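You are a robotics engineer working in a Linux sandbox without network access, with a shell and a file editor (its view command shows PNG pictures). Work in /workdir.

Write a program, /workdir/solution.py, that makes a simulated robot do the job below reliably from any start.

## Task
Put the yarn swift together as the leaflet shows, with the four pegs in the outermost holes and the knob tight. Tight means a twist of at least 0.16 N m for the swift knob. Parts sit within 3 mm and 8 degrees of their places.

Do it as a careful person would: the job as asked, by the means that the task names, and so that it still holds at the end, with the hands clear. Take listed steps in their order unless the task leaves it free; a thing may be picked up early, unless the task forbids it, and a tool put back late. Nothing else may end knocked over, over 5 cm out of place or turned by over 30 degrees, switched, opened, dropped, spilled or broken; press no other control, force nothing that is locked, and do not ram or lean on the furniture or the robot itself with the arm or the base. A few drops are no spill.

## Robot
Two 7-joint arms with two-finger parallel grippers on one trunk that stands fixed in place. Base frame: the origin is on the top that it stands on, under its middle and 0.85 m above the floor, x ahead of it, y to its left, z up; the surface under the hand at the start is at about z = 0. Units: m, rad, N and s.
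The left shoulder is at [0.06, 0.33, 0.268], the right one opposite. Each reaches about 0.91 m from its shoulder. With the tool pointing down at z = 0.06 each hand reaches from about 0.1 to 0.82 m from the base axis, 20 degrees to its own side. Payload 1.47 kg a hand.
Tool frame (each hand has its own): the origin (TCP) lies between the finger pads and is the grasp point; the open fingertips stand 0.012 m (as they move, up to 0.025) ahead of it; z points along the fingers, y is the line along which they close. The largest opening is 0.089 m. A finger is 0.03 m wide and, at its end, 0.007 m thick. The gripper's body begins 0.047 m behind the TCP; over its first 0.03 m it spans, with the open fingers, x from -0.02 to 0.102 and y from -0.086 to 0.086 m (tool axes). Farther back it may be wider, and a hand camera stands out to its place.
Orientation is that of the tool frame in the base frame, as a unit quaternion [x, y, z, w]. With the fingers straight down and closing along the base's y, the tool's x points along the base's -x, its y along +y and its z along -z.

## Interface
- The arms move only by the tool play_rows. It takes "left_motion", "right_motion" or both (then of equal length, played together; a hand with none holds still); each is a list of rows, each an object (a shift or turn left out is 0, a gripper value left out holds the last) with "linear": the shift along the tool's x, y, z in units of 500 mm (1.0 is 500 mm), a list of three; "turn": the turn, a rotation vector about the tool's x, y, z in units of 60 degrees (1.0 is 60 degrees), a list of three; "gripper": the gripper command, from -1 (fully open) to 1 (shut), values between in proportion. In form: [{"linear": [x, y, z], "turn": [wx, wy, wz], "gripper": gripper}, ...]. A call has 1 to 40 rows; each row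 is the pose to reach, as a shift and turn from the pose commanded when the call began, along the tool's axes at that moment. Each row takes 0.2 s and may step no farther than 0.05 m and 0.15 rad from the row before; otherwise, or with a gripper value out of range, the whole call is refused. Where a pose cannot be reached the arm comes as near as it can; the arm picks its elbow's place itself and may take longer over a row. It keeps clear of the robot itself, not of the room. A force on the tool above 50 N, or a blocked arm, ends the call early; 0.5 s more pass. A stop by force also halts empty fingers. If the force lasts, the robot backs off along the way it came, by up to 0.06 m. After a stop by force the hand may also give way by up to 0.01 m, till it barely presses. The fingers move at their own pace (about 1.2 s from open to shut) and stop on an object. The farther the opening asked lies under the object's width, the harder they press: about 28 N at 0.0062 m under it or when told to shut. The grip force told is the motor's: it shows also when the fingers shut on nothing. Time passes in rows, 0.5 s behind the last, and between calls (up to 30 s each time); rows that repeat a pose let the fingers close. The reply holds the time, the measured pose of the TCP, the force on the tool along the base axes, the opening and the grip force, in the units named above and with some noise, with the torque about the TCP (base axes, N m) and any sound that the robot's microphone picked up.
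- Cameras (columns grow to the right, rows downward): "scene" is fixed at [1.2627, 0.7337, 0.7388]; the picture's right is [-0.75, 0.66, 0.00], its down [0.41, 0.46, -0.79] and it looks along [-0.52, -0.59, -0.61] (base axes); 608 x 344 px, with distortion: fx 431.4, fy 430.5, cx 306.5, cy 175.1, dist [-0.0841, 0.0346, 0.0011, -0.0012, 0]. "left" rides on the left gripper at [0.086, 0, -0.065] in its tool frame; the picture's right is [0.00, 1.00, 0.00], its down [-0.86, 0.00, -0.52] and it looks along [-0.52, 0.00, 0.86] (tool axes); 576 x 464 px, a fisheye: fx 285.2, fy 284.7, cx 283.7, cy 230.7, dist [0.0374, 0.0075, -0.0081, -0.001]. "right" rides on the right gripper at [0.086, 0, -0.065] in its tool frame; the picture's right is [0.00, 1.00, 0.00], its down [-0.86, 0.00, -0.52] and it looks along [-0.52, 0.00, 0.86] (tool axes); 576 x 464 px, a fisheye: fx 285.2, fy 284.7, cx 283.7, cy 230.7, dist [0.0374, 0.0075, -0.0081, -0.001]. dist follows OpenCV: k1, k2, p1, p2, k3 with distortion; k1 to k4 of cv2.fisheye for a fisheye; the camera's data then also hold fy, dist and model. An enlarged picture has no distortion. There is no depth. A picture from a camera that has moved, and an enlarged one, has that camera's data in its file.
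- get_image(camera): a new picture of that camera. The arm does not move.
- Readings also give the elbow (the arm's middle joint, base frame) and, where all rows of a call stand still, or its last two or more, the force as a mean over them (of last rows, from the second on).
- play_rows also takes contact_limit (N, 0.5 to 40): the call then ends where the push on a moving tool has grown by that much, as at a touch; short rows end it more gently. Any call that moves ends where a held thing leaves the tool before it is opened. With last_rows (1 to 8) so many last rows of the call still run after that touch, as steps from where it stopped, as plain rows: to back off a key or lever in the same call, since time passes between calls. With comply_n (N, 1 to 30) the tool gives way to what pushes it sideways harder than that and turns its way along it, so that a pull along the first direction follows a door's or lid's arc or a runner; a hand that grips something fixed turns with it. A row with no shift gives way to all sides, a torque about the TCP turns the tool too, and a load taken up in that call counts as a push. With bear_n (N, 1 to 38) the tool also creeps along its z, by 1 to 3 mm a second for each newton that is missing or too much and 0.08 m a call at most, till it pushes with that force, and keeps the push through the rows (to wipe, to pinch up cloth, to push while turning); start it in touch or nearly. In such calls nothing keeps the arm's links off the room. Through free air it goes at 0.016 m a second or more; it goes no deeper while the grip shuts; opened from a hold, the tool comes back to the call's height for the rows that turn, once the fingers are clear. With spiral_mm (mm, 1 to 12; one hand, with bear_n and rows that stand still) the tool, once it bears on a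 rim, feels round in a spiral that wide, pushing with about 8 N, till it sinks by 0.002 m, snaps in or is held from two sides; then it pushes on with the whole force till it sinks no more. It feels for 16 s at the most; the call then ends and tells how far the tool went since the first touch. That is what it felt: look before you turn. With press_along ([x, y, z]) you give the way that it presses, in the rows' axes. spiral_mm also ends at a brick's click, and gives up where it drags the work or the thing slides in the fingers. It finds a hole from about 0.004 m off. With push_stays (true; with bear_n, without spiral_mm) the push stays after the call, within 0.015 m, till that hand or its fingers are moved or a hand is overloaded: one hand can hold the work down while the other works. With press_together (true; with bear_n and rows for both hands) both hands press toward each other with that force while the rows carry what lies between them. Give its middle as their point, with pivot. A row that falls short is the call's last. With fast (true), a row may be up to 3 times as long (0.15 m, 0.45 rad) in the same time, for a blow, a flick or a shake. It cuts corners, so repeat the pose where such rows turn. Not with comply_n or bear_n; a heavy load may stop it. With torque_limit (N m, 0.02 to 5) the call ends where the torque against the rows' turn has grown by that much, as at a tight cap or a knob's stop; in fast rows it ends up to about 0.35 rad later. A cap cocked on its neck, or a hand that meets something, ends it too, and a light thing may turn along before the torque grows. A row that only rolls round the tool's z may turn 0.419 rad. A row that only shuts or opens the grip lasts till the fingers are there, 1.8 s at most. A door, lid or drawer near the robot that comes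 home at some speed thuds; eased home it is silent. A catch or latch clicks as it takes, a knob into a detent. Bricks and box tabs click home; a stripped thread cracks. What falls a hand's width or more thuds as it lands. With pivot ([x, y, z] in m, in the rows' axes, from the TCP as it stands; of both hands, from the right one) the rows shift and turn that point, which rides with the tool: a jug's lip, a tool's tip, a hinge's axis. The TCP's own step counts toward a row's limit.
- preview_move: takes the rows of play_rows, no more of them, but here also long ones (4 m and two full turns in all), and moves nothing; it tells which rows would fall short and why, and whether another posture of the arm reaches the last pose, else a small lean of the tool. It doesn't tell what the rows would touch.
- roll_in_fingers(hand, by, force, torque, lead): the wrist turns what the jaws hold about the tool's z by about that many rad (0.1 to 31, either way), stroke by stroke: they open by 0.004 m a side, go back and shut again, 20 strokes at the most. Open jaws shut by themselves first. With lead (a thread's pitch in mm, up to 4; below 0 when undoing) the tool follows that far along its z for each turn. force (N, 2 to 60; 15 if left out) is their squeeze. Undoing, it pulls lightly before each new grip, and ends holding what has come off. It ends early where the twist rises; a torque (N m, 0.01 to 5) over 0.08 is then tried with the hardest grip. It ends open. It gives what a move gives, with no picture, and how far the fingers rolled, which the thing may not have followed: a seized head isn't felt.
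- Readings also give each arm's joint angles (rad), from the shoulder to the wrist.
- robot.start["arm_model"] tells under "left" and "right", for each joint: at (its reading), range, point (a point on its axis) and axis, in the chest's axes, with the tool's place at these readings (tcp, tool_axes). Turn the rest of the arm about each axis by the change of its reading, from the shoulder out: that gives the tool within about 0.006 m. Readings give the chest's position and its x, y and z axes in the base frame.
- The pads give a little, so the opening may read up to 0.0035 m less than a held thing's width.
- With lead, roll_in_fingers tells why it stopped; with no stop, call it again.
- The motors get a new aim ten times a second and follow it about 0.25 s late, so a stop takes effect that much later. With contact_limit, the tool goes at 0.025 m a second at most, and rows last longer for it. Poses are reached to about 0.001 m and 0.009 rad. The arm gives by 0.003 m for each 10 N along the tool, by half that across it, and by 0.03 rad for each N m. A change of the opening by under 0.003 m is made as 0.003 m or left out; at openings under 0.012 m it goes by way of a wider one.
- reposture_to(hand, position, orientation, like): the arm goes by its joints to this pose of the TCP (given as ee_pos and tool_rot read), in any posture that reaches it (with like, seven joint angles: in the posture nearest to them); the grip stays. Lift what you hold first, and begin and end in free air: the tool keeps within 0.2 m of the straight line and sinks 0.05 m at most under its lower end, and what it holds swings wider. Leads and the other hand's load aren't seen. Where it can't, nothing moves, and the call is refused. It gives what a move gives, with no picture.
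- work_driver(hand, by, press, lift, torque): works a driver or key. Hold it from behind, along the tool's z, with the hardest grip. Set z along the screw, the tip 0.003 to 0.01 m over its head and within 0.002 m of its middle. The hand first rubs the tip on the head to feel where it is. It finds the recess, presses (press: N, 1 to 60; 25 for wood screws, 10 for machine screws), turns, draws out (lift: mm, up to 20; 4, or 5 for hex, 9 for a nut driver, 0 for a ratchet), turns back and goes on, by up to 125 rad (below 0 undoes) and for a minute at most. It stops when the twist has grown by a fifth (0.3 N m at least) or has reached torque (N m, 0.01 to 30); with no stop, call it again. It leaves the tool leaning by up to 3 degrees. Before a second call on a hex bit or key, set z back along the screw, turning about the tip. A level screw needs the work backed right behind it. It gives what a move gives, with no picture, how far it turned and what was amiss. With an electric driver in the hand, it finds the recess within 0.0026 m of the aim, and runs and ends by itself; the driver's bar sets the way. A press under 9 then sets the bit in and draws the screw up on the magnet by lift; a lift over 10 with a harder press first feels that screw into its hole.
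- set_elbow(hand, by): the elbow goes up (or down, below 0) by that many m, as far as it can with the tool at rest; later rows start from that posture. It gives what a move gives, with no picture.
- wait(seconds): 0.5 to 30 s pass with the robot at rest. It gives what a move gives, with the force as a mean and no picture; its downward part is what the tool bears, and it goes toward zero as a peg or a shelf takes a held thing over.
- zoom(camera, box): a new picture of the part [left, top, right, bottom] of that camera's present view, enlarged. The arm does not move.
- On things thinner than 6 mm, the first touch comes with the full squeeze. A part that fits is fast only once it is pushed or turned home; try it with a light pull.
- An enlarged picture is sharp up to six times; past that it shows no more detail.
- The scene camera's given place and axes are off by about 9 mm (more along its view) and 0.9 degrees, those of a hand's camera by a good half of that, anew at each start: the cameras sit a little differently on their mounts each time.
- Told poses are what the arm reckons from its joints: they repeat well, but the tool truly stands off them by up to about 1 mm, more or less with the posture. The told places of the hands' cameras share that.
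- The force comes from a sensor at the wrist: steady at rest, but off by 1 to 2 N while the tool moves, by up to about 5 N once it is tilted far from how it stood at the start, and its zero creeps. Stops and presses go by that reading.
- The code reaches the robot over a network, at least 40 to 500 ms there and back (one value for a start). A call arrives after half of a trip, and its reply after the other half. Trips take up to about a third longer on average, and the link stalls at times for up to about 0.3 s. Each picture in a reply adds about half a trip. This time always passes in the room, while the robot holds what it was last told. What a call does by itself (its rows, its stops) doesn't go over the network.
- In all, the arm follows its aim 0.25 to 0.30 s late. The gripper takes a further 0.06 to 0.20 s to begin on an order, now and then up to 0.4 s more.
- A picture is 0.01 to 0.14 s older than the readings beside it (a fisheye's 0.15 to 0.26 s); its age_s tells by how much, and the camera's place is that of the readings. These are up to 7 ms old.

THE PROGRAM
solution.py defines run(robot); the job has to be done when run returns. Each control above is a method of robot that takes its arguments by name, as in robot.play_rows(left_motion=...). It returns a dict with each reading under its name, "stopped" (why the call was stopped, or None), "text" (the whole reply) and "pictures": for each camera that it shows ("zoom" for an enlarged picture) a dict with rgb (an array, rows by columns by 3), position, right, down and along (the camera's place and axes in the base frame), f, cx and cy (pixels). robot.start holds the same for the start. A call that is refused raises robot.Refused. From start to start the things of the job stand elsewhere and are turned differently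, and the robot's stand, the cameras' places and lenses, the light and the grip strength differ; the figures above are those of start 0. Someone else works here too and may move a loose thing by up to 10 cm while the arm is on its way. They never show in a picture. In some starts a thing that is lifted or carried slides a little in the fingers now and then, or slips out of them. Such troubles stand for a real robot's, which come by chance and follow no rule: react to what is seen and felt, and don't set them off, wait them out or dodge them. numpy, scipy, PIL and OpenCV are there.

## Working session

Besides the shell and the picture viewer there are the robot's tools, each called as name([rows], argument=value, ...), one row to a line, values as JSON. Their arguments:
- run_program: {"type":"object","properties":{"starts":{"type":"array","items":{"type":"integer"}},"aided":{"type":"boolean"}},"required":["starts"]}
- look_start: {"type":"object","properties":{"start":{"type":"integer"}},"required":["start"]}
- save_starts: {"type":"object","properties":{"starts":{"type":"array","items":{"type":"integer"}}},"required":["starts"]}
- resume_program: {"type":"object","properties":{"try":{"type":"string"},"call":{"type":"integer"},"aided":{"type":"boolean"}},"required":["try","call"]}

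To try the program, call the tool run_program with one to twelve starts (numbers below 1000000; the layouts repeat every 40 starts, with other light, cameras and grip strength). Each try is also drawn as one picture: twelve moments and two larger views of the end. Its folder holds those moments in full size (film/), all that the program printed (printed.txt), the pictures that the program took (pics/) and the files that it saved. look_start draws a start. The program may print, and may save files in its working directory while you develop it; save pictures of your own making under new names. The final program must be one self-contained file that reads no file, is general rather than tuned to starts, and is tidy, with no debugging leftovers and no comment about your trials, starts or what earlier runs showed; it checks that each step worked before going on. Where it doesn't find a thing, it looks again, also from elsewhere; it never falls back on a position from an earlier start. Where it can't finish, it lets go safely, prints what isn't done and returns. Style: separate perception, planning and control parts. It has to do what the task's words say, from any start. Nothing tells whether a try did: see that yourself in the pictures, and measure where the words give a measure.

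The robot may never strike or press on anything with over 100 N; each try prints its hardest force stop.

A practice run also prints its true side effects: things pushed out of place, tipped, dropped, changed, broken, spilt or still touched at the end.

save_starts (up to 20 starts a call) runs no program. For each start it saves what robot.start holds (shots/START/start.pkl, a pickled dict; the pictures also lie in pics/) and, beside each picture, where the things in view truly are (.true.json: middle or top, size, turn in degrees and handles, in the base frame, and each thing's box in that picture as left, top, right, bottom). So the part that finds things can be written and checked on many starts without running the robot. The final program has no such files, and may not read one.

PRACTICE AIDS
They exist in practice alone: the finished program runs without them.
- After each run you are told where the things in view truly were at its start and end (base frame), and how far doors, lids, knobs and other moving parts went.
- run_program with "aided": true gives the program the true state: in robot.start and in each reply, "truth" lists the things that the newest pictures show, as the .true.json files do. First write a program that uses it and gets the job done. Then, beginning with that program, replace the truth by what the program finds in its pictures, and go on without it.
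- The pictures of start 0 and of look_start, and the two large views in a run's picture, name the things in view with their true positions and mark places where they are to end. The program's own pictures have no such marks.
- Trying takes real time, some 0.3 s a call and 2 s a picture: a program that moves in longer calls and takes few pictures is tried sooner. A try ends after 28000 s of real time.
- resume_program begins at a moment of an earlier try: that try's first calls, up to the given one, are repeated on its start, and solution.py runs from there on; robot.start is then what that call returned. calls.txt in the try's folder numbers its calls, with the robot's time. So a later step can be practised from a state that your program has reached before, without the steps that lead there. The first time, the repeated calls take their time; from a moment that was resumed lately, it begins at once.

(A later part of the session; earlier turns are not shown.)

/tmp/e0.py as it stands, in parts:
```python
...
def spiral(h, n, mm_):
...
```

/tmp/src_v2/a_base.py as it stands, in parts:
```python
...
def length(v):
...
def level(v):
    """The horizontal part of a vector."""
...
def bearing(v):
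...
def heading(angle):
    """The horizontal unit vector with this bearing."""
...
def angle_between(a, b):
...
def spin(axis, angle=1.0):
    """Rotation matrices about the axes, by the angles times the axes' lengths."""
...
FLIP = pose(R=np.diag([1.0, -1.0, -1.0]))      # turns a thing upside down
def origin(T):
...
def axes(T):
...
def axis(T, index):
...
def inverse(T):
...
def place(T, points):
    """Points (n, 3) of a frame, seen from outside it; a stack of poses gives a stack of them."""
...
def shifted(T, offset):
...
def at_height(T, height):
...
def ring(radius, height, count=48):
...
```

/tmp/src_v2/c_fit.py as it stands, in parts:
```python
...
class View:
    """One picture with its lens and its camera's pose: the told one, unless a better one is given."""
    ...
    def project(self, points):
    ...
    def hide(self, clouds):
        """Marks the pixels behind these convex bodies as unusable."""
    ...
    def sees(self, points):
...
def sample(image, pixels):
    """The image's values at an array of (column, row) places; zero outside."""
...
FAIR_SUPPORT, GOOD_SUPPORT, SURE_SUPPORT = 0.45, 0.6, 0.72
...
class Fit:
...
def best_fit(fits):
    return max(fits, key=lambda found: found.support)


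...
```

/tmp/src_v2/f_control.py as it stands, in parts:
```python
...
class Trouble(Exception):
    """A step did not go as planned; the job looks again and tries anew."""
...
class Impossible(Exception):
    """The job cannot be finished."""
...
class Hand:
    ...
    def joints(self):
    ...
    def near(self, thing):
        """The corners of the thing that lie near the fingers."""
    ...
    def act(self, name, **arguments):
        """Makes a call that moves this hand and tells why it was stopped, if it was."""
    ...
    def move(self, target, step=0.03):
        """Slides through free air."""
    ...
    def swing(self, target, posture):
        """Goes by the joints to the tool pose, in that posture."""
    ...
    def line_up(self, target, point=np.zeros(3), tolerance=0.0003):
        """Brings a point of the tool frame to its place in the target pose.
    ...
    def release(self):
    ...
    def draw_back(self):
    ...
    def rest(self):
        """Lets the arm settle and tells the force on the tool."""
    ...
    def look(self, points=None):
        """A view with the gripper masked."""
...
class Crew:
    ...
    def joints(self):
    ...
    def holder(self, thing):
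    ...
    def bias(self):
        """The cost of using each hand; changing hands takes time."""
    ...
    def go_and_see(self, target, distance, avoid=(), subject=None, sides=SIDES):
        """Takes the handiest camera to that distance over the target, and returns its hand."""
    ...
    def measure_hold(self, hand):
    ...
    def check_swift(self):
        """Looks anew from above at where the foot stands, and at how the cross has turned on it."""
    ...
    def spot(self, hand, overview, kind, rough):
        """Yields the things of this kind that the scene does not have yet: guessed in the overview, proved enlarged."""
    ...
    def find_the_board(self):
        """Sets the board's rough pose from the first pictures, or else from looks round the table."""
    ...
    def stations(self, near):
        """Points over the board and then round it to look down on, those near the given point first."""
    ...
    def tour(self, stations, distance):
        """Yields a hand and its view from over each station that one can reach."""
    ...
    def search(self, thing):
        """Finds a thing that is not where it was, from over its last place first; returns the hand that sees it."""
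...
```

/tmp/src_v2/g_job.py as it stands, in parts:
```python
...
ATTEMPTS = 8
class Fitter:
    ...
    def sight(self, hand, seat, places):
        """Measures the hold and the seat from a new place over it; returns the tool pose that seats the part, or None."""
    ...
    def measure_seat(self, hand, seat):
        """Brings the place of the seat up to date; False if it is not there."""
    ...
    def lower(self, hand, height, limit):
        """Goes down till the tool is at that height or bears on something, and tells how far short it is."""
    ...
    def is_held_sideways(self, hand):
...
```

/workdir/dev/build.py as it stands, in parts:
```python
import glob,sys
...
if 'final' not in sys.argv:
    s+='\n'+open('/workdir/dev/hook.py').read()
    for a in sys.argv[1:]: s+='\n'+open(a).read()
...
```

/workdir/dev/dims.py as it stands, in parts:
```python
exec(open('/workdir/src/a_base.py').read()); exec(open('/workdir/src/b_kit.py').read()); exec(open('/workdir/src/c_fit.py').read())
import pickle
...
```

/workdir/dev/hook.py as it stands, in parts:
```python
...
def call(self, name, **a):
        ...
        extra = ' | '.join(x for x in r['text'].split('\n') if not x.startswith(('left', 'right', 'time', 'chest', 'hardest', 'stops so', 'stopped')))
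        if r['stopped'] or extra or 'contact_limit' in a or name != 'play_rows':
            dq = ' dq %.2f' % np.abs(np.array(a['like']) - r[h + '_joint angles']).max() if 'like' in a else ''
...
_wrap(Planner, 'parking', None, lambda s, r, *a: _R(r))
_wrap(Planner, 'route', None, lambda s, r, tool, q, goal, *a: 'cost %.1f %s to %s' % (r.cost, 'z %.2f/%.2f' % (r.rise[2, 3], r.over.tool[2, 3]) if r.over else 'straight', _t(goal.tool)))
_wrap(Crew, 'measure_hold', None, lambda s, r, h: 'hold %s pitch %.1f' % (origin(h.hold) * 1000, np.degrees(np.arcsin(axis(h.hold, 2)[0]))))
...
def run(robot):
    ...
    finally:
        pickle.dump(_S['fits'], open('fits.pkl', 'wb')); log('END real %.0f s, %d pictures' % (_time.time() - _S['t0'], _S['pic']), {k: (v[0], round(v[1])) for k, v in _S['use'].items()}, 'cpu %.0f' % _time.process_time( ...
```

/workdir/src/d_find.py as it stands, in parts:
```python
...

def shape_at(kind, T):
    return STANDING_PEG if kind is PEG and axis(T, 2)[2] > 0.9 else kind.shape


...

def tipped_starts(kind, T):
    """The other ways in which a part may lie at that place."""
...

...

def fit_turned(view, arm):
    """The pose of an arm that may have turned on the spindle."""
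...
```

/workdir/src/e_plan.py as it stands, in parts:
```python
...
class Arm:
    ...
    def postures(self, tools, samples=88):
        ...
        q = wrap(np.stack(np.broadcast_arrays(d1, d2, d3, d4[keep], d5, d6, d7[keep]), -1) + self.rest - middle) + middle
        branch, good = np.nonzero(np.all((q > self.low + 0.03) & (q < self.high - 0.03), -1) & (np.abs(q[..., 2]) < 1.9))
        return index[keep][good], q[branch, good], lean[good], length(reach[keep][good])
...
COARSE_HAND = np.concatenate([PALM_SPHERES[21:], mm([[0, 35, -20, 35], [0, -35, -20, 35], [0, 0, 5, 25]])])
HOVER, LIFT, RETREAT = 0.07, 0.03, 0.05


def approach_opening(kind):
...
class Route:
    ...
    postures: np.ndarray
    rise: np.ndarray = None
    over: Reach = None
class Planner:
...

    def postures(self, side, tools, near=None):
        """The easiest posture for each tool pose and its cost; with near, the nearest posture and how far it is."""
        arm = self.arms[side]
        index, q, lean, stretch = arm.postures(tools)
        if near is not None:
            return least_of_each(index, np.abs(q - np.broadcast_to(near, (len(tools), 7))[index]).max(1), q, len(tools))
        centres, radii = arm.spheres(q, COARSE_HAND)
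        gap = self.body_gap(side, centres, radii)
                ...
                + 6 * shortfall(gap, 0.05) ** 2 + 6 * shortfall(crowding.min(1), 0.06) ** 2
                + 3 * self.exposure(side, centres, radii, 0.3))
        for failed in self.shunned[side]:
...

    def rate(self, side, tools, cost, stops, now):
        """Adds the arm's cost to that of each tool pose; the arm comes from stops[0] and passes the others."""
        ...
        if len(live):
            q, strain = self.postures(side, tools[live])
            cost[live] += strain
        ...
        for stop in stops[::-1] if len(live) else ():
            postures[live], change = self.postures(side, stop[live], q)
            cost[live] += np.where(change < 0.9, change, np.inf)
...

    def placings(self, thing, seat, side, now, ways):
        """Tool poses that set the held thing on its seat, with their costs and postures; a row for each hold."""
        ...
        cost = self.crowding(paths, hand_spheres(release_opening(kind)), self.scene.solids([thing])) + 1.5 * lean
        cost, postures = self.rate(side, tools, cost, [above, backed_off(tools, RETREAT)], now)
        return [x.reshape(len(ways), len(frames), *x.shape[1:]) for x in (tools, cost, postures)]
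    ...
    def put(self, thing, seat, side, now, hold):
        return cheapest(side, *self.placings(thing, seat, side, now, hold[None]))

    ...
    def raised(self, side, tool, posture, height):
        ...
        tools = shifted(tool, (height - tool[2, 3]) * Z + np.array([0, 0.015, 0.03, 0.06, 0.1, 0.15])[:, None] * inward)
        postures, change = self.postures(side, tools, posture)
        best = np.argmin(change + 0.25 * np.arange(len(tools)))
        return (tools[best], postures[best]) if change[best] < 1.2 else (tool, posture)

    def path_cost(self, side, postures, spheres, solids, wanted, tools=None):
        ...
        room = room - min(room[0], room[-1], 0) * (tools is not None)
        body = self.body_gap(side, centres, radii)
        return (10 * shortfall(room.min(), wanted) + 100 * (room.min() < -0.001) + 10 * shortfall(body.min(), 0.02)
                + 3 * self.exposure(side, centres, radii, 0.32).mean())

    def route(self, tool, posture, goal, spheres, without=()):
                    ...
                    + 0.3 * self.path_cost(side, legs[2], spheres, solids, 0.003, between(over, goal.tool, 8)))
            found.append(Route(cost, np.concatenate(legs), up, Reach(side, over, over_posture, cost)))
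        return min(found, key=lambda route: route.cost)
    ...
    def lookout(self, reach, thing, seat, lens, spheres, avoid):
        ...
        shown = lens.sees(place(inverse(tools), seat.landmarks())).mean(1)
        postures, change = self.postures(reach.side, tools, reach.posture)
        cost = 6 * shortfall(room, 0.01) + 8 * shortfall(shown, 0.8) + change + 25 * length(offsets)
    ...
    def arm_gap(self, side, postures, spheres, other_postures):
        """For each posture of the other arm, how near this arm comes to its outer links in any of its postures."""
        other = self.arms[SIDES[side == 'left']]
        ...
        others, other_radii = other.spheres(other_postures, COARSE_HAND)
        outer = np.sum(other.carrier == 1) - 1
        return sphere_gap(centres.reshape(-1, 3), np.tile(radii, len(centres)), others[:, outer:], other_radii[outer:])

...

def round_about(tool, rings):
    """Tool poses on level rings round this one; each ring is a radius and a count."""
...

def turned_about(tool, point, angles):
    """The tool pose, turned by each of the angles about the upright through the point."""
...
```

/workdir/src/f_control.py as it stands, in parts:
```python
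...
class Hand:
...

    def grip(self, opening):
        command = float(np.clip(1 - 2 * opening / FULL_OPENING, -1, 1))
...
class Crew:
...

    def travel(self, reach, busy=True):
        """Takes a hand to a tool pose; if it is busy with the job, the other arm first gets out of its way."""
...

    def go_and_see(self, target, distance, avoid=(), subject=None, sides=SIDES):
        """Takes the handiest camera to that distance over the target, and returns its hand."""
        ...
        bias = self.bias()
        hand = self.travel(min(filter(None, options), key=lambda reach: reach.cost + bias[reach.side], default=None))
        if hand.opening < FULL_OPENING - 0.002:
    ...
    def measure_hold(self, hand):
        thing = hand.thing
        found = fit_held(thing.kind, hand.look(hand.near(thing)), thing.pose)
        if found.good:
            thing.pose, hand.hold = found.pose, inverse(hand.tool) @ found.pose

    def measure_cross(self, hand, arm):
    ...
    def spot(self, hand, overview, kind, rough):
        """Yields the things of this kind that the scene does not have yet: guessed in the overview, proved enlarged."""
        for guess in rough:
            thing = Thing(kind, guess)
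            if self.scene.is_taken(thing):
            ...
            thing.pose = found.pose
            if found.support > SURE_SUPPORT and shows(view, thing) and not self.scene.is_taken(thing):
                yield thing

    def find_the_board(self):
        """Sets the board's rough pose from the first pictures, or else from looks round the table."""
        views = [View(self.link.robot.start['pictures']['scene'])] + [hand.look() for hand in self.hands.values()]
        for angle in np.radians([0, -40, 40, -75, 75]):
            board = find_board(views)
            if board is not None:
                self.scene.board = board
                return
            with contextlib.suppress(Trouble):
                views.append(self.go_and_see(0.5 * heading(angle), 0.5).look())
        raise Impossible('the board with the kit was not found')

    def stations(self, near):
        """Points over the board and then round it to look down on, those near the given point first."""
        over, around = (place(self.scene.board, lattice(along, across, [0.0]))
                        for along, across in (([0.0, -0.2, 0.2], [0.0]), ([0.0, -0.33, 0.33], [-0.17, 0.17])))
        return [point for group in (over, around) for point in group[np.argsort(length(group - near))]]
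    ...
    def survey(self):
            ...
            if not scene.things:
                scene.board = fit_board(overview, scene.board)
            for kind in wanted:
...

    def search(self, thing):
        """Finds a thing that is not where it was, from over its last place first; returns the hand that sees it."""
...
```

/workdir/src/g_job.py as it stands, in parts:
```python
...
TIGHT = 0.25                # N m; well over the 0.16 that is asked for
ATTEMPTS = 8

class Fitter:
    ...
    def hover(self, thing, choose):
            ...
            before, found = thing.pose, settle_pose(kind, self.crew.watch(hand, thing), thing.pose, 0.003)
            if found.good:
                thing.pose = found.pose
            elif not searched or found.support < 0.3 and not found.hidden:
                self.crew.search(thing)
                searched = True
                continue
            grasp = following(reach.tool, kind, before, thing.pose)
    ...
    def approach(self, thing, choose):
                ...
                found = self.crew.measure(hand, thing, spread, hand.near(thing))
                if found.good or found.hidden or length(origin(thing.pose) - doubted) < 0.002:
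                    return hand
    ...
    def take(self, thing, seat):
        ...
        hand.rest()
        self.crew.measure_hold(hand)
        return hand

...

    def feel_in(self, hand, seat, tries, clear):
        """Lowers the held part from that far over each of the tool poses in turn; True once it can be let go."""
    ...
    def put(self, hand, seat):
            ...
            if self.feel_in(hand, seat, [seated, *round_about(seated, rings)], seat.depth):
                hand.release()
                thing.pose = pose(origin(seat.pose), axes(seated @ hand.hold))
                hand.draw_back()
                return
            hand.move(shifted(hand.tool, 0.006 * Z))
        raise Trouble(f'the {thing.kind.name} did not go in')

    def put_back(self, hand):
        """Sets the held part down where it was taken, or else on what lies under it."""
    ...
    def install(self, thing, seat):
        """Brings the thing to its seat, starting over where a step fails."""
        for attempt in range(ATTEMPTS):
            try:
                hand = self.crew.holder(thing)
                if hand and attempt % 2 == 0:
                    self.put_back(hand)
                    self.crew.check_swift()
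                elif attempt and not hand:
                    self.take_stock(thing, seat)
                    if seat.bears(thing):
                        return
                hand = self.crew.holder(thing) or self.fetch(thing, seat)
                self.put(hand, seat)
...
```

```bash
cd /workdir && cat > /tmp/ed3.py <<'E'
exec(open('/workdir/dev/ed.py').read())
# ---- perception
edit('src/c_fit.py',('''    return max(fits, key=lambda found: found.support)''','''    return max(fits, key=lambda found: found.support, default=Fit(pose(), 0.0, True))'''))
swap('src/d_find.py','def tipped_starts','def fit_turned','''def other_poses(kind, T):
    """The other ways in which a part may lie that looks much as it would at this pose."""
    if kind in ARMS:
        return [T @ pose(holes * (HOLES[1] - HOLES[0]) * X) for holes in (0, 1, -1, 2, -2)]
    if kind is PEG:
        flat = [T, T @ pose(-0.008 * Z) @ FLIP]
        return flat + [shifted(end @ pose(R=spin(Y, slope)), 0.011 * Z) for end in flat for slope in (0.2, -0.2)]
    leaning = [pose(origin(T), spin(heading(a), 0.55)) for a in np.arange(5) * 0.4 * np.pi]
    on_edge = [pose(origin(T) + (kind.width - kind.height) / 2 * Z, spin(heading(a), np.pi / 2))
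               for a in np.arange(8 if kind is KNOB else 4) * np.pi / 4]
    return leaning + on_edge + [T @ FLIP] * (kind is KNOB)


def settle_pose(kind, view, guess, doubt=0.004):
    """The best fit near the guess: upright if that explains the outline, else however the part lies."""
    def refined(start, spread):
        found = fit([view], shape_at(kind, guess), start, [*spread, kind.turn_doubt], axes(start))
        found.support -= 1.5 * brass_mismatch(view, found.pose) if kind is KNOB else 0
        return found

    tip = 0.04 if kind in ARMS else 0.3
    loose = [doubt, doubt, 0.003, tip, tip]
    if kind is PEG and shape_at(kind, guess) is not STANDING_PEG:
        fits = [refined(T, [0.002, doubt, 0.008, 0.08, 0.05]) for T in other_poses(kind, guess)]
        return best_fit(fits) if best_fit(fits).support > best_fit(fits[:2]).support + 0.05 else best_fit(fits[:2])
    if kind is not PEG and angle_between(axis(guess, 2), Z) > 0.1:
        return refined(guess, loose)
    upright = pose(origin(guess), swing(axis(guess, 2), Z) @ axes(guess))
    found = refined(upright, [doubt, doubt, 0.0007 * (kind is not PEG), 0, 0])
    if kind in (FOOT, PEG) or found.support > 0.85:
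        return found
    other = best_fit(refined(T, loose) for T in other_poses(kind, found.pose))
    return other if other.support > found.support + 0.08 else found


def shows(view, thing, cast):
    """Whether most of the thing is in the picture, and in its own colour but for the camera's red cast."""
    points = place(thing.pose, thing.kind.probes[:, 0])
    if view.sees(thing.hull()).mean() < 0.5 or not view.sees(points).any():
        return False
    red, green, _ = np.median(sample(view.log, view.project(points[view.sees(points)])), axis=0)
    low, high = thing.kind.redness
    return low < red - green - cast < high


def fit_held(kind, view, guess):
    """The pose of a part between the pads, which fix it but for a slide and a turn in their plane."""
    turn = kind.turn_doubt if kind is KNOB else 0.004 * (kind in ARMS)
    found = fit([view], kind.shape, guess, [0.001, 0.0003, 0.001, 0.005, 0.03, turn], axes(guess), search=False)
    for slides, gain in (([0 * X], 0.03), (0.009 * np.array([X, -X, Z, -Z]), 0.15)):
        slid = best_fit(fit([view], kind.shape, guess @ pose(slide), [0.004, 0.0003, 0.004, 0.005, 0.08, turn], axes(guess))
                        for slide in slides)
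        found = slid if slid.support > found.support + gain else found
        if found.support > SURE_SUPPORT or found.hidden:
            break
    return found


''')
edit('src/d_find.py',('''def shape_at(kind, T):''','''def stray_guesses(kind, view, scene):
    """Rough poses for a part that has got away: on the bare ground first, then also among and on other things."""
    bare = copy.deepcopy(view).hide([solid.hull() for solid in scene.solids()])
    found = guesses(kind, [bare], scene)[:3] + (lying_peg_guesses([bare], scene) if kind is PEG else [])
    more = guesses(kind, [view], scene) + (lying_peg_guesses([view], scene) if kind is PEG else [])
    return found + [T for T in more if all(length(origin(T) - origin(other)) > 0.008 for other in found)]


def shape_at(kind, T):'''))
# ---- planning
edit('src/e_plan.py',
('''np.all((q > self.low + 0.03) & (q < self.high - 0.03), -1) & (np.abs(q[..., 2]) < 1.9))''','''np.all((q > self.low + 0.03) & (q < self.high - 0.03), -1))'''),
('''    def postures(self, side, tools, near=None):
        """The easiest posture for each tool pose and its cost; with near, the nearest posture and how far it is."""
        arm = self.arms[side]
        index, q, lean, stretch = arm.postures(tools)
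        if near is not None:
            return least_of_each(index, np.abs(q - np.broadcast_to(near, (len(tools), 7))[index]).max(1), q, len(tools))
''','''    def nearest(self, side, tools, near):
        """For each tool pose, the posture nearest to the given one, and how far it is."""
        index, q, *_ = self.arms[side].postures(tools)
        return least_of_each(index, np.abs(q - np.broadcast_to(near, (len(tools), 7))[index]).max(1), q, len(tools))

    def easiest(self, side, tools, now, loaded):
        """For each tool pose, the easiest posture and its cost. A loaded hand had better not turn its wrist over."""
        arm = self.arms[side]
        solutions = arm.postures(tools)
        index, q, lean, stretch = (values[np.abs(solutions[1][:, 2]) < 1.9] for values in solutions)
'''),
('''                + 3 * self.exposure(side, centres, radii, 0.3))''','''                + 3 * self.exposure(side, centres, radii, 0.3) + 8 * loaded * (np.abs(q[:, 4] - now[4]) > 2))'''),
('''    def rate(self, side, tools, cost, stops, now):''','''    def rate(self, side, tools, cost, stops, now, loaded=False):'''),
('''self.postures(side, tools[live])''','''self.easiest(side, tools[live], now, loaded)'''),
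('''self.postures(side, stop[live], q)''','''self.nearest(side, stop[live], q)'''),
('''    def placings(self, thing, seat, side, now, ways):''','''    def placings(self, thing, seat, side, now, ways, loaded=False):'''),
('''[above, backed_off(tools, RETREAT)], now)''','''[above, backed_off(tools, RETREAT)], now, loaded)'''),
('''now, hold[None]))''','''now, hold[None], loaded=True))'''),
('''        postures, change = self.postures(side, tools, posture)
        best = np''','''        postures, change = self.nearest(side, tools, posture)
        best = np'''),
('''if change[best] < 1.2 else (tool, posture)''','''if change[best] < 1.6 else (tool, posture)'''),
('''        postures, change = self.postures(side, tools, posture)
        return cheap''','''        postures, change = self.nearest(side, tools, posture)
        return cheap'''),
('''self.postures(reach.side, tools, reach.posture)''','''self.nearest(reach.side, tools, reach.posture)'''),
('''        body = self.body_gap(side, centres, radii)
        return (10 * shortfall(room.min(), wanted) + 100 * (room.min() < -0.001) + 10 * shortfall(body.min(), 0.02)
                + 3 * self.exposure(side, centres, radii, 0.32).mean())''',
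'''        body = self.body_gap(side, centres, radii)
        return (10 * shortfall(room.min(), wanted) + COLLISION * (room.min() < -0.001)
                + 10 * shortfall(body.min() - min(body[0], 0), 0.02) + 3 * self.exposure(side, centres, radii, 0.32).mean())'''),
('''HOVER, LIFT, RETREAT = 0.07, 0.03, 0.05
''','''HOVER, LIFT, RETREAT = 0.07, 0.03, 0.05
RISKY, COLLISION = 25, 100      # the costs of routes
'''),
('''        """For each posture of the other arm, how near this arm comes to its outer links in any of its postures."""''',
 '''        """For each posture of the other arm, how near this arm comes to it; its shoulder counts as farther away."""'''),
('''        outer = np.sum(other.carrier == 1) - 1
        return sphere_gap(centres.reshape(-1, 3), np.tile(radii, len(centres)), others[:, outer:], other_radii[outer:])''',
'''        allowance = 0.07 * (np.arange(len(other_radii)) < np.sum(other.carrier == 1) - 1)
        return sphere_gap(centres.reshape(-1, 3), np.tile(radii, len(centres)), others, other_radii - allowance)'''),
)
# ---- control
edit('src/f_control.py',
('''    def grip(self, opening):''','''    def spiral(self):
        """Presses straight down and feels round till the held part sinks, then pushes it on."""
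        down = axes(self.tool).T @ -Z
        self.act('play_rows', **{f'{self.side}_motion': [{}]}, bear_n=6, spiral_mm=4, press_along=down.tolist())

    def grip(self, opening):'''),
('''        thing = hand.thing
        found = fit_held(thing.kind, hand.look(hand.near(thing)), thing.pose)
        if found.good:
            thing.pose, hand.hold = found.pose, inverse(hand.tool) @ found.pose
''','''        """Finds how the part sits in the fingers; False if the picture shows it neither so nor as it was."""
        thing = hand.thing
        found = fit_held(thing.kind, hand.look(hand.near(thing)), thing.pose)
        if found.good:
            thing.pose, hand.hold = found.pose, inverse(hand.tool) @ found.pose
        return found.support > FAIR_SUPPORT or found.hidden
'''),
('''        for guess in rough:
            thing = Thing(kind, guess)''','''        cast = red_cast(overview, self.scene.board)
        for guess in rough:
            thing = Thing(kind, guess)'''),
('''shows(view, thing) and''','''shows(view, thing, cast) and'''),
('''        hand = self.travel(min(filter(None, options), key=lambda reach: reach.cost + bias[reach.side], default=None))''',
 '''        best = min(filter(None, options), key=lambda reach: reach.cost + bias[reach.side], default=None)
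        hand = self.travel(best, risk=RISKY)'''),
('''                scene.board = fit_board(overview, scene.board)''','''                scene.board = fit_board(overview, scene.board).pose'''),
)
swap('src/f_control.py','    def travel(self','    def go_and_see','''    def route(self, hand, reach):
        """The way for the hand; a load that is boxed in is first taken aside."""
        route = self.planner.route(hand.tool, hand.joints, reach, hand.spheres(), [hand.thing])
        if route.cost > RISKY and hand.thing:
            step = self.planner.sidestep(hand.side, hand.tool, hand.joints, hand.spheres(), [hand.thing])
            if step:
                hand.move(step.tool, 0.01)
                route = self.planner.route(hand.tool, hand.joints, reach, hand.spheres(), [hand.thing])
        return route

    def make_room(self, hand, route):
        """Gets the other arm out of the way of this one."""
        self.working, other = hand.side, self.hands[SIDES[hand.side == 'left']]
        if self.planner.arm_gap(hand.side, route.postures, hand.spheres(), other.joints[None])[0] < 0.09:
            self.travel(self.planner.parking(other.side, other.joints, route.postures, hand.spheres()), busy=False)

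    def travel(self, reach, busy=True, risk=COLLISION):
        """Takes a hand to a tool pose, by a route that costs less than the risk; a busy hand has the right of way."""
        if reach is None:
            raise Trouble('there is no way to get there')
        hand = self.hands[reach.side]
        try:
            route = self.route(hand, reach)
            if route.cost >= risk:
                raise Trouble('there is no safe way to get there')
            if busy:
                self.make_room(hand, route)
            if route.over:
                if length(origin(route.rise.tool) - origin(hand.tool)) > 0.002:
                    hand.move(route.rise.tool)
                    if np.abs(hand.joints - route.rise.posture).max() > 0.5:
                        return self.travel(reach, busy, risk)
                hand.swing(route.over.tool, route.over.posture)
            if not route.over or route.over.tool is not reach.tool:
                hand.move(reach.tool)
        except Trouble:
            self.planner.shunned[hand.side].append(reach.posture)
            raise
        return hand

''')
edit('src/e_plan.py',('''    rise: np.ndarray = None''','''    rise: Reach = None'''),
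('''np.concatenate(legs), up, Reach(side, over, over_posture, cost)))''','''np.concatenate(legs), Reach(side, up, up_posture), Reach(side, over, over_posture)))'''))
swap('src/f_control.py','    def find_the_board','    def stations','''    def find_the_board(self):
        """Finds the board roughly in the first pictures and exactly from above, or else by looks round the table."""
        rough = find_board([View(self.link.robot.start['pictures']['scene'])] + [hand.look() for hand in self.hands.values()])
        looks = [(0.5 * heading(angle), 0.5) for angle in np.radians([0, -40, 40, -75, 75])]
        if rough is not None:
            self.scene.board, self.scene.racks = rough, [unseen_room(rough)]
            looks.insert(0, (origin(rough), 0.34))
        for target, distance in looks:
            with contextlib.suppress(Trouble):
                found = fit_board(self.go_and_see(target, distance).look(), rough)
                if found.support > FAIR_SUPPORT and not found.hidden:
                    self.scene.board = found.pose
                    return
        raise Impossible('the board with the kit was not found')

''')
swap('src/f_control.py','    def search(self',None,'''    def search(self, thing, likely=()):
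        """Finds a thing that is not where it was, from over its last place first; returns the hand that sees it."""
        last = level(origin(thing.pose))
        self.scene.things.remove(thing)
        for hand, overview in self.tour([last, *self.stations(last)], 0.32):
            for found in self.spot(hand, overview, thing.kind, [*likely, *stray_guesses(thing.kind, overview, self.scene)]):
                thing.pose = found.pose
                self.scene.things.append(thing)
                return hand
        raise Impossible(f'the {thing.kind.name} was lost')
''')
edit('src/g_job.py',
('''            if found.good:
                thing.pose = found.pose
            elif not searched''','''            if found.good or found.support > FAIR_SUPPORT and length(origin(found.pose) - origin(before)) < 0.0025:
                thing.pose = found.pose
            elif not searched'''),
('''if found.good or found.hidden or length(origin(thing.pose) - doubted)''','''if found.support > FAIR_SUPPORT or found.hidden or length(origin(thing.pose) - doubted)'''),
('''        self.crew.measure_hold(hand)
        return seating_tool(kind, seat, hand.hold, hand.tool) if self.measure_seat(hand, seat) else None''',
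'''        seen = self.crew.measure_hold(hand) and self.measure_seat(hand, seat)
        return seating_tool(kind, seat, hand.hold, hand.tool) if seen else None'''),
('''ATTEMPTS = 8''','''ATTEMPTS = 10'''),
('''        self.crew.search(thing)

    def install''','''        self.crew.search(thing, [seat.pose])

    def install'''),
('''        for attempt in range(ATTEMPTS):
            try:
                hand = self.crew.holder(thing)
                if hand and attempt % 2 == 0:
                    self.put_back(hand)
                    self.crew.check_swift()
                elif attempt and not hand:
                    self.take_stock(thing, seat)
                    if seat.bears(thing):
                        return
''','''        for postures in self.planner.shunned.values():
            postures.clear()
        for attempt in range(ATTEMPTS):
            try:
                if self.crew.holder(thing) and attempt % 2 == 0:
                    self.put_back(self.crew.holder(thing))
                if attempt and not self.crew.holder(thing):
                    self.take_stock(thing, seat)
                    self.crew.check_swift()
                    if seat.bears(thing):
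                        return
'''),
('''        hand.release()
        hand.draw_back()

    def find_on_seat''','''        hand.release()
        self.planner.shunned[hand.side].append(posture)
        hand.draw_back()

    def find_on_seat'''))
swap('src/g_job.py','    def feel_in','    def put_back','''    def poise(self, hand, seat, seated):
        """Lines the underside of the held part up just over the way to its seat."""
        underside = origin(hand.hold @ pose(-hand.thing.kind.height / 2 * Z))
        hand.line_up(shifted(seated, (seat.depth + 0.004) * Z), underside)
        hand.rest()

    def sinks_home(self, hand, seat, seated):
        """Lowers the held part as far as it goes; True if it can then be let go."""
        short = self.lower(hand, seated[2, 3] + seat.short, 3.0 if hand.thing.kind is PEG else 7.0)
        return short < seat.slack and (not seat.shallow or self.is_held_sideways(hand))

    def thread_on(self, hand, seat, seated):
        """Lets the held part down the spindle, feeling round wherever it sticks; True once it can be let go."""
        self.poise(hand, seat, seated)
        for turn in (0, 0, 0.02, -0.02, 0.045, -0.045) if seat.across else (0, 0, 0):
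            if self.sinks_home(hand, seat, seated):
                return True
            aim, = turned_about(at_height(seated, hand.tool[2, 3] + 0.001), origin(seat.pose), [turn])
            hand.slide(aim, 0.001, contact_limit=5)
            hand.spiral()
        return self.sinks_home(hand, seat, seated)

    def plug_in(self, hand, seat, trials):
        """Tries the held peg lightly at one tool pose after another, since a firm press would tip the swift."""
        for trial in trials:
            self.poise(hand, seat, trial)
            if self.sinks_home(hand, seat, trial):
                return True
            hand.move(at_height(hand.tool, trial[2, 3] + seat.depth + 0.004), 0.005)
        return False

    def put(self, hand, seat):
        """Sets the held part on its seat, lets go and draws back; a part that will not go there is put back."""
        thing, places = hand.thing, []
        for radius, count in ((0.0016, 2), (0.0016, 6), (0.003, 8)):
            seated = self.sight(hand, seat, places)
            if seated is None:
                continue
            hand.move(at_height(seated, hand.tool[2, 3]))
            trials = [seated, *round_about(seated, radius, count)]
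            if self.plug_in(hand, seat, trials) if thing.kind is PEG else self.thread_on(hand, seat, seated):
                hand.release()
                thing.pose = pose(origin(seat.pose), axes(seated @ hand.hold))
                hand.draw_back()
                return
            hand.move(at_height(hand.tool, seated[2, 3] + seat.depth + 0.012), 0.005)
        self.put_back(hand)
        raise Trouble(f'the {thing.kind.name} did not go in')

''')
swap('src/e_plan.py','def round_about','def turned_about','''def round_about(tool, radius, count):
    """Tool poses on a level ring round this one."""
    across = spin(Z, bearing(axis(tool, 1)) + np.pi / 2)
    return [shifted(tool, across @ spot) for spot in ring(radius, 0.0, count)]


''')
edit('dev/hook.py',('r.rise[2, 3]','r.rise.tool[2, 3]'),("_S['use'].items()","_S.get('use', {}).items()"),("or 'contact_limit' in a or","or 'contact_limit' in a or 'bear_n' in a or"))
E
python3 /tmp/ed3.py && grep -n "self.postures(\|\.postures(" src/*.py && python3 dev/build.py && cat /tmp/t7.py
```

```text
src/e_plan.py:285:        index, q, *_ = self.arms[side].postures(tools)
src/e_plan.py:291:        solutions = arm.postures(tools)
2281 lines
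exec(open('/workdir/dev/scene_truth.py').read())
import sys
for s in map(int,sys.argv[1:]):
    st=start_of(s); sc=truth_scene(s); P=Planner(st,sc); J={h:np.array(st[h+'_joint angles']) for h in SIDES}; bias={'left':0,'right':3} if s not in B else {'left':3,'right':0}
    foot=sc.things[0]; of=lambda k:[t for t in sc.things if t.kind is k]; arms=of(LOWER_ARM)+of(UPPER_ARM); W=sorted(of(WASHER),key=lambda t:length(origin(t.pose)-origin(foot.pose)))
    t0=time.time(); a=cross_angle(P,foot,arms,W[1:]+of(KNOB)+of(PEG),J,bias); print(s,'angle',np.degrees(a),time.time()-t0)
    def do(t,g):
        t0=time.time(); r=P.pick(t,g,J,bias)
        if r is None: print(t.kind.name,origin(t.pose),'NONE'); t.pose=g.pose; return
        hold=inverse(r.tool)@t.pose; p=P.put(t,g,r.side,r.posture,hold)
        d=lambda T:'yaw %4.0f tilt %3.0f'%(np.degrees(bearing(-axis(T,0))),np.degrees(np.arcsin(axis(T,0)[2])))
        print('%-8s'%t.kind.name[-8:],origin(t.pose)[:2],r.side,'%.1f'%r.cost,d(r.tool),r.posture,'->',p and (d(p.tool),'%.1f'%p.cost),'%.1fs'%(time.time()-t0)); t.pose=g.pose
    do(W[0],spindle_seat(foot,WASHER,HUB_TOP)); do(arms[0],lower_arm_seat(foot,a)); do(arms[1],upper_arm_seat(foot,arms[0]))
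    do(W[1],spindle_seat(foot,WASHER,.075)); do(of(KNOB)[0],spindle_seat(foot,KNOB,SPINDLE_TOP-KNOB_SEAT))
    G=peg_seats(arms); S=P.arms['left'].shoulder
    for t,g in zip(sorted(of(PEG),key=lambda t:length(origin(t.pose)-S)),sorted(G,key=lambda g:length(origin(g.pose)-S))): do(t,g)
```

```bash
cd /workdir && ls && wc -l src/*.py solution.py && python3 dev/build.py && (time python3 /tmp/t7.py 0 4) 2>&1 | tail -40
```

```text
dev
dump.py
m1.png
m2.png
pics
runs
shots
solution.py
src
start0
   138 src/a_base.py
   197 src/b_kit.py
   203 src/c_fit.py
   298 src/d_find.py
   632 src/e_plan.py
   374 src/f_control.py
   360 src/g_job.py
  2280 solution.py
  4482 total
2281 lines
0 angle 150.0 8.876949310302734
washer   [0.76 0.18] left 11.5 yaw  180 tilt  22 [-0.23  0.73  0.56  1.61 -0.77  0.62  0.73] -> ('yaw -165 tilt  22', '2.3') 1.3s
notch up [0.75 0.28] left 5.9 yaw  180 tilt   0 [-0.17  0.99  0.48  0.97 -0.42  1.26  0.24] -> ('yaw  150 tilt   0', '1.9') 0.0s
tch down [0.55 0.34] left 5.5 yaw   -0 tilt   0 [-0.95  0.38  0.98  2.11 -0.41  0.86 -2.87] -> ('yaw   60 tilt   0', '2.7') 0.0s
washer   [0.54 0.13] left 5.5 yaw  -15 tilt   0 [-0.31  0.44  0.77  1.99 -0.4   0.87 -2.73] -> ('yaw   63 tilt   0', '2.8') 2.4s
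knob     [0.41 0.24] left 3.6 yaw   75 tilt   0 [ 1.61 -0.72 -1.35  2.54 -0.87  1.   -0.93] -> ('yaw  152 tilt   0', '1.3') 2.4s
peg      [0.42 0.19] left 1.4 yaw   -0 tilt   0 [ 1.64 -0.55 -1.16  2.36 -0.57  1.09 -2.31] -> ('yaw   15 tilt   0', '0.4') 1.1s
peg      [0.49 0.19] left 3.5 yaw   60 tilt   0 [ 1.98 -0.25 -1.6   2.16 -0.29  1.   -1.55] -> ('yaw -120 tilt   0', '2.7') 0.7s
peg      [0.81 0.19] left 3.5 yaw  135 tilt  24 [-0.2   0.79  0.47  1.25 -0.08  0.83 -0.66] -> ('yaw  135 tilt  24', '1.0') 0.3s
peg      [0.88 0.19] left 5.0 yaw  150 tilt  46 [-0.18  0.79  0.42  1.49  0.38  0.2  -0.86] -> ('yaw  135 tilt  46', '1.8') 0.2s
4 angle 172.5 13.505147695541382
washer   [ 0.28 -0.15] right 6.1 yaw  158 tilt  -8 [ 1.58 -0.65 -1.06  2.74 -0.56  0.92  1.42] -> ('yaw  165 tilt  -8', '2.0') 7.2s
notch up [ 0.19 -0.23] right 10.6 yaw  -45 tilt   0 [ 1.71 -0.54 -0.77  2.81  2.62 -0.81  2.18] -> ('yaw   -8 tilt   0', '5.4') 0.1s
tch down [ 0.29 -0.42] right 7.4 yaw  135 tilt -15 [ 0.1  -0.37 -0.56  2.68 -0.12  1.03  0.45] -> ('yaw  -98 tilt -15', '3.0') 0.1s
washer   [ 0.18 -0.42] right 8.7 yaw  150 tilt -32 [ 0.5  -0.48 -1.13  2.7  -0.41  1.29  0.31] -> ('yaw  171 tilt -32', '3.4') 7.1s
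knob     [ 0.38 -0.33] right 6.3 yaw  135 tilt   0 [ 1.11 -0.64 -1.15  2.67 -0.75  0.92  1.35] -> ('yaw  169 tilt   0', '1.0') 2.5s
peg      [ 0.17 -0.08] right 3.9 yaw -165 tilt -12 [ 1.59 -0.55 -0.54  2.61 -0.12  1.16  0.93] -> ('yaw   75 tilt -12', '2.1') 1.0s
peg      [ 0.22 -0.13] right 3.8 yaw  180 tilt -24 [ 1.46 -0.46 -0.79  2.51 -0.03  1.28  0.79] -> ('yaw -135 tilt -24', '1.4') 1.0s
peg      [ 0.44 -0.35] right 2.1 yaw  135 tilt   0 [ 1.06 -0.51 -1.03  2.42 -0.5   1.06  1.14] -> ('yaw   75 tilt   0', '1.2') 1.0s
peg      [ 0.49 -0.4 ] right 2.0 yaw  105 tilt   0 [-1.78  0.55  1.76  2.23 -0.61  1.11  1.62] -> ('yaw   60 tilt   0', '1.2') 1.0s

real	0m52.699s
user	0m46.315s
sys	0m6.336s
```

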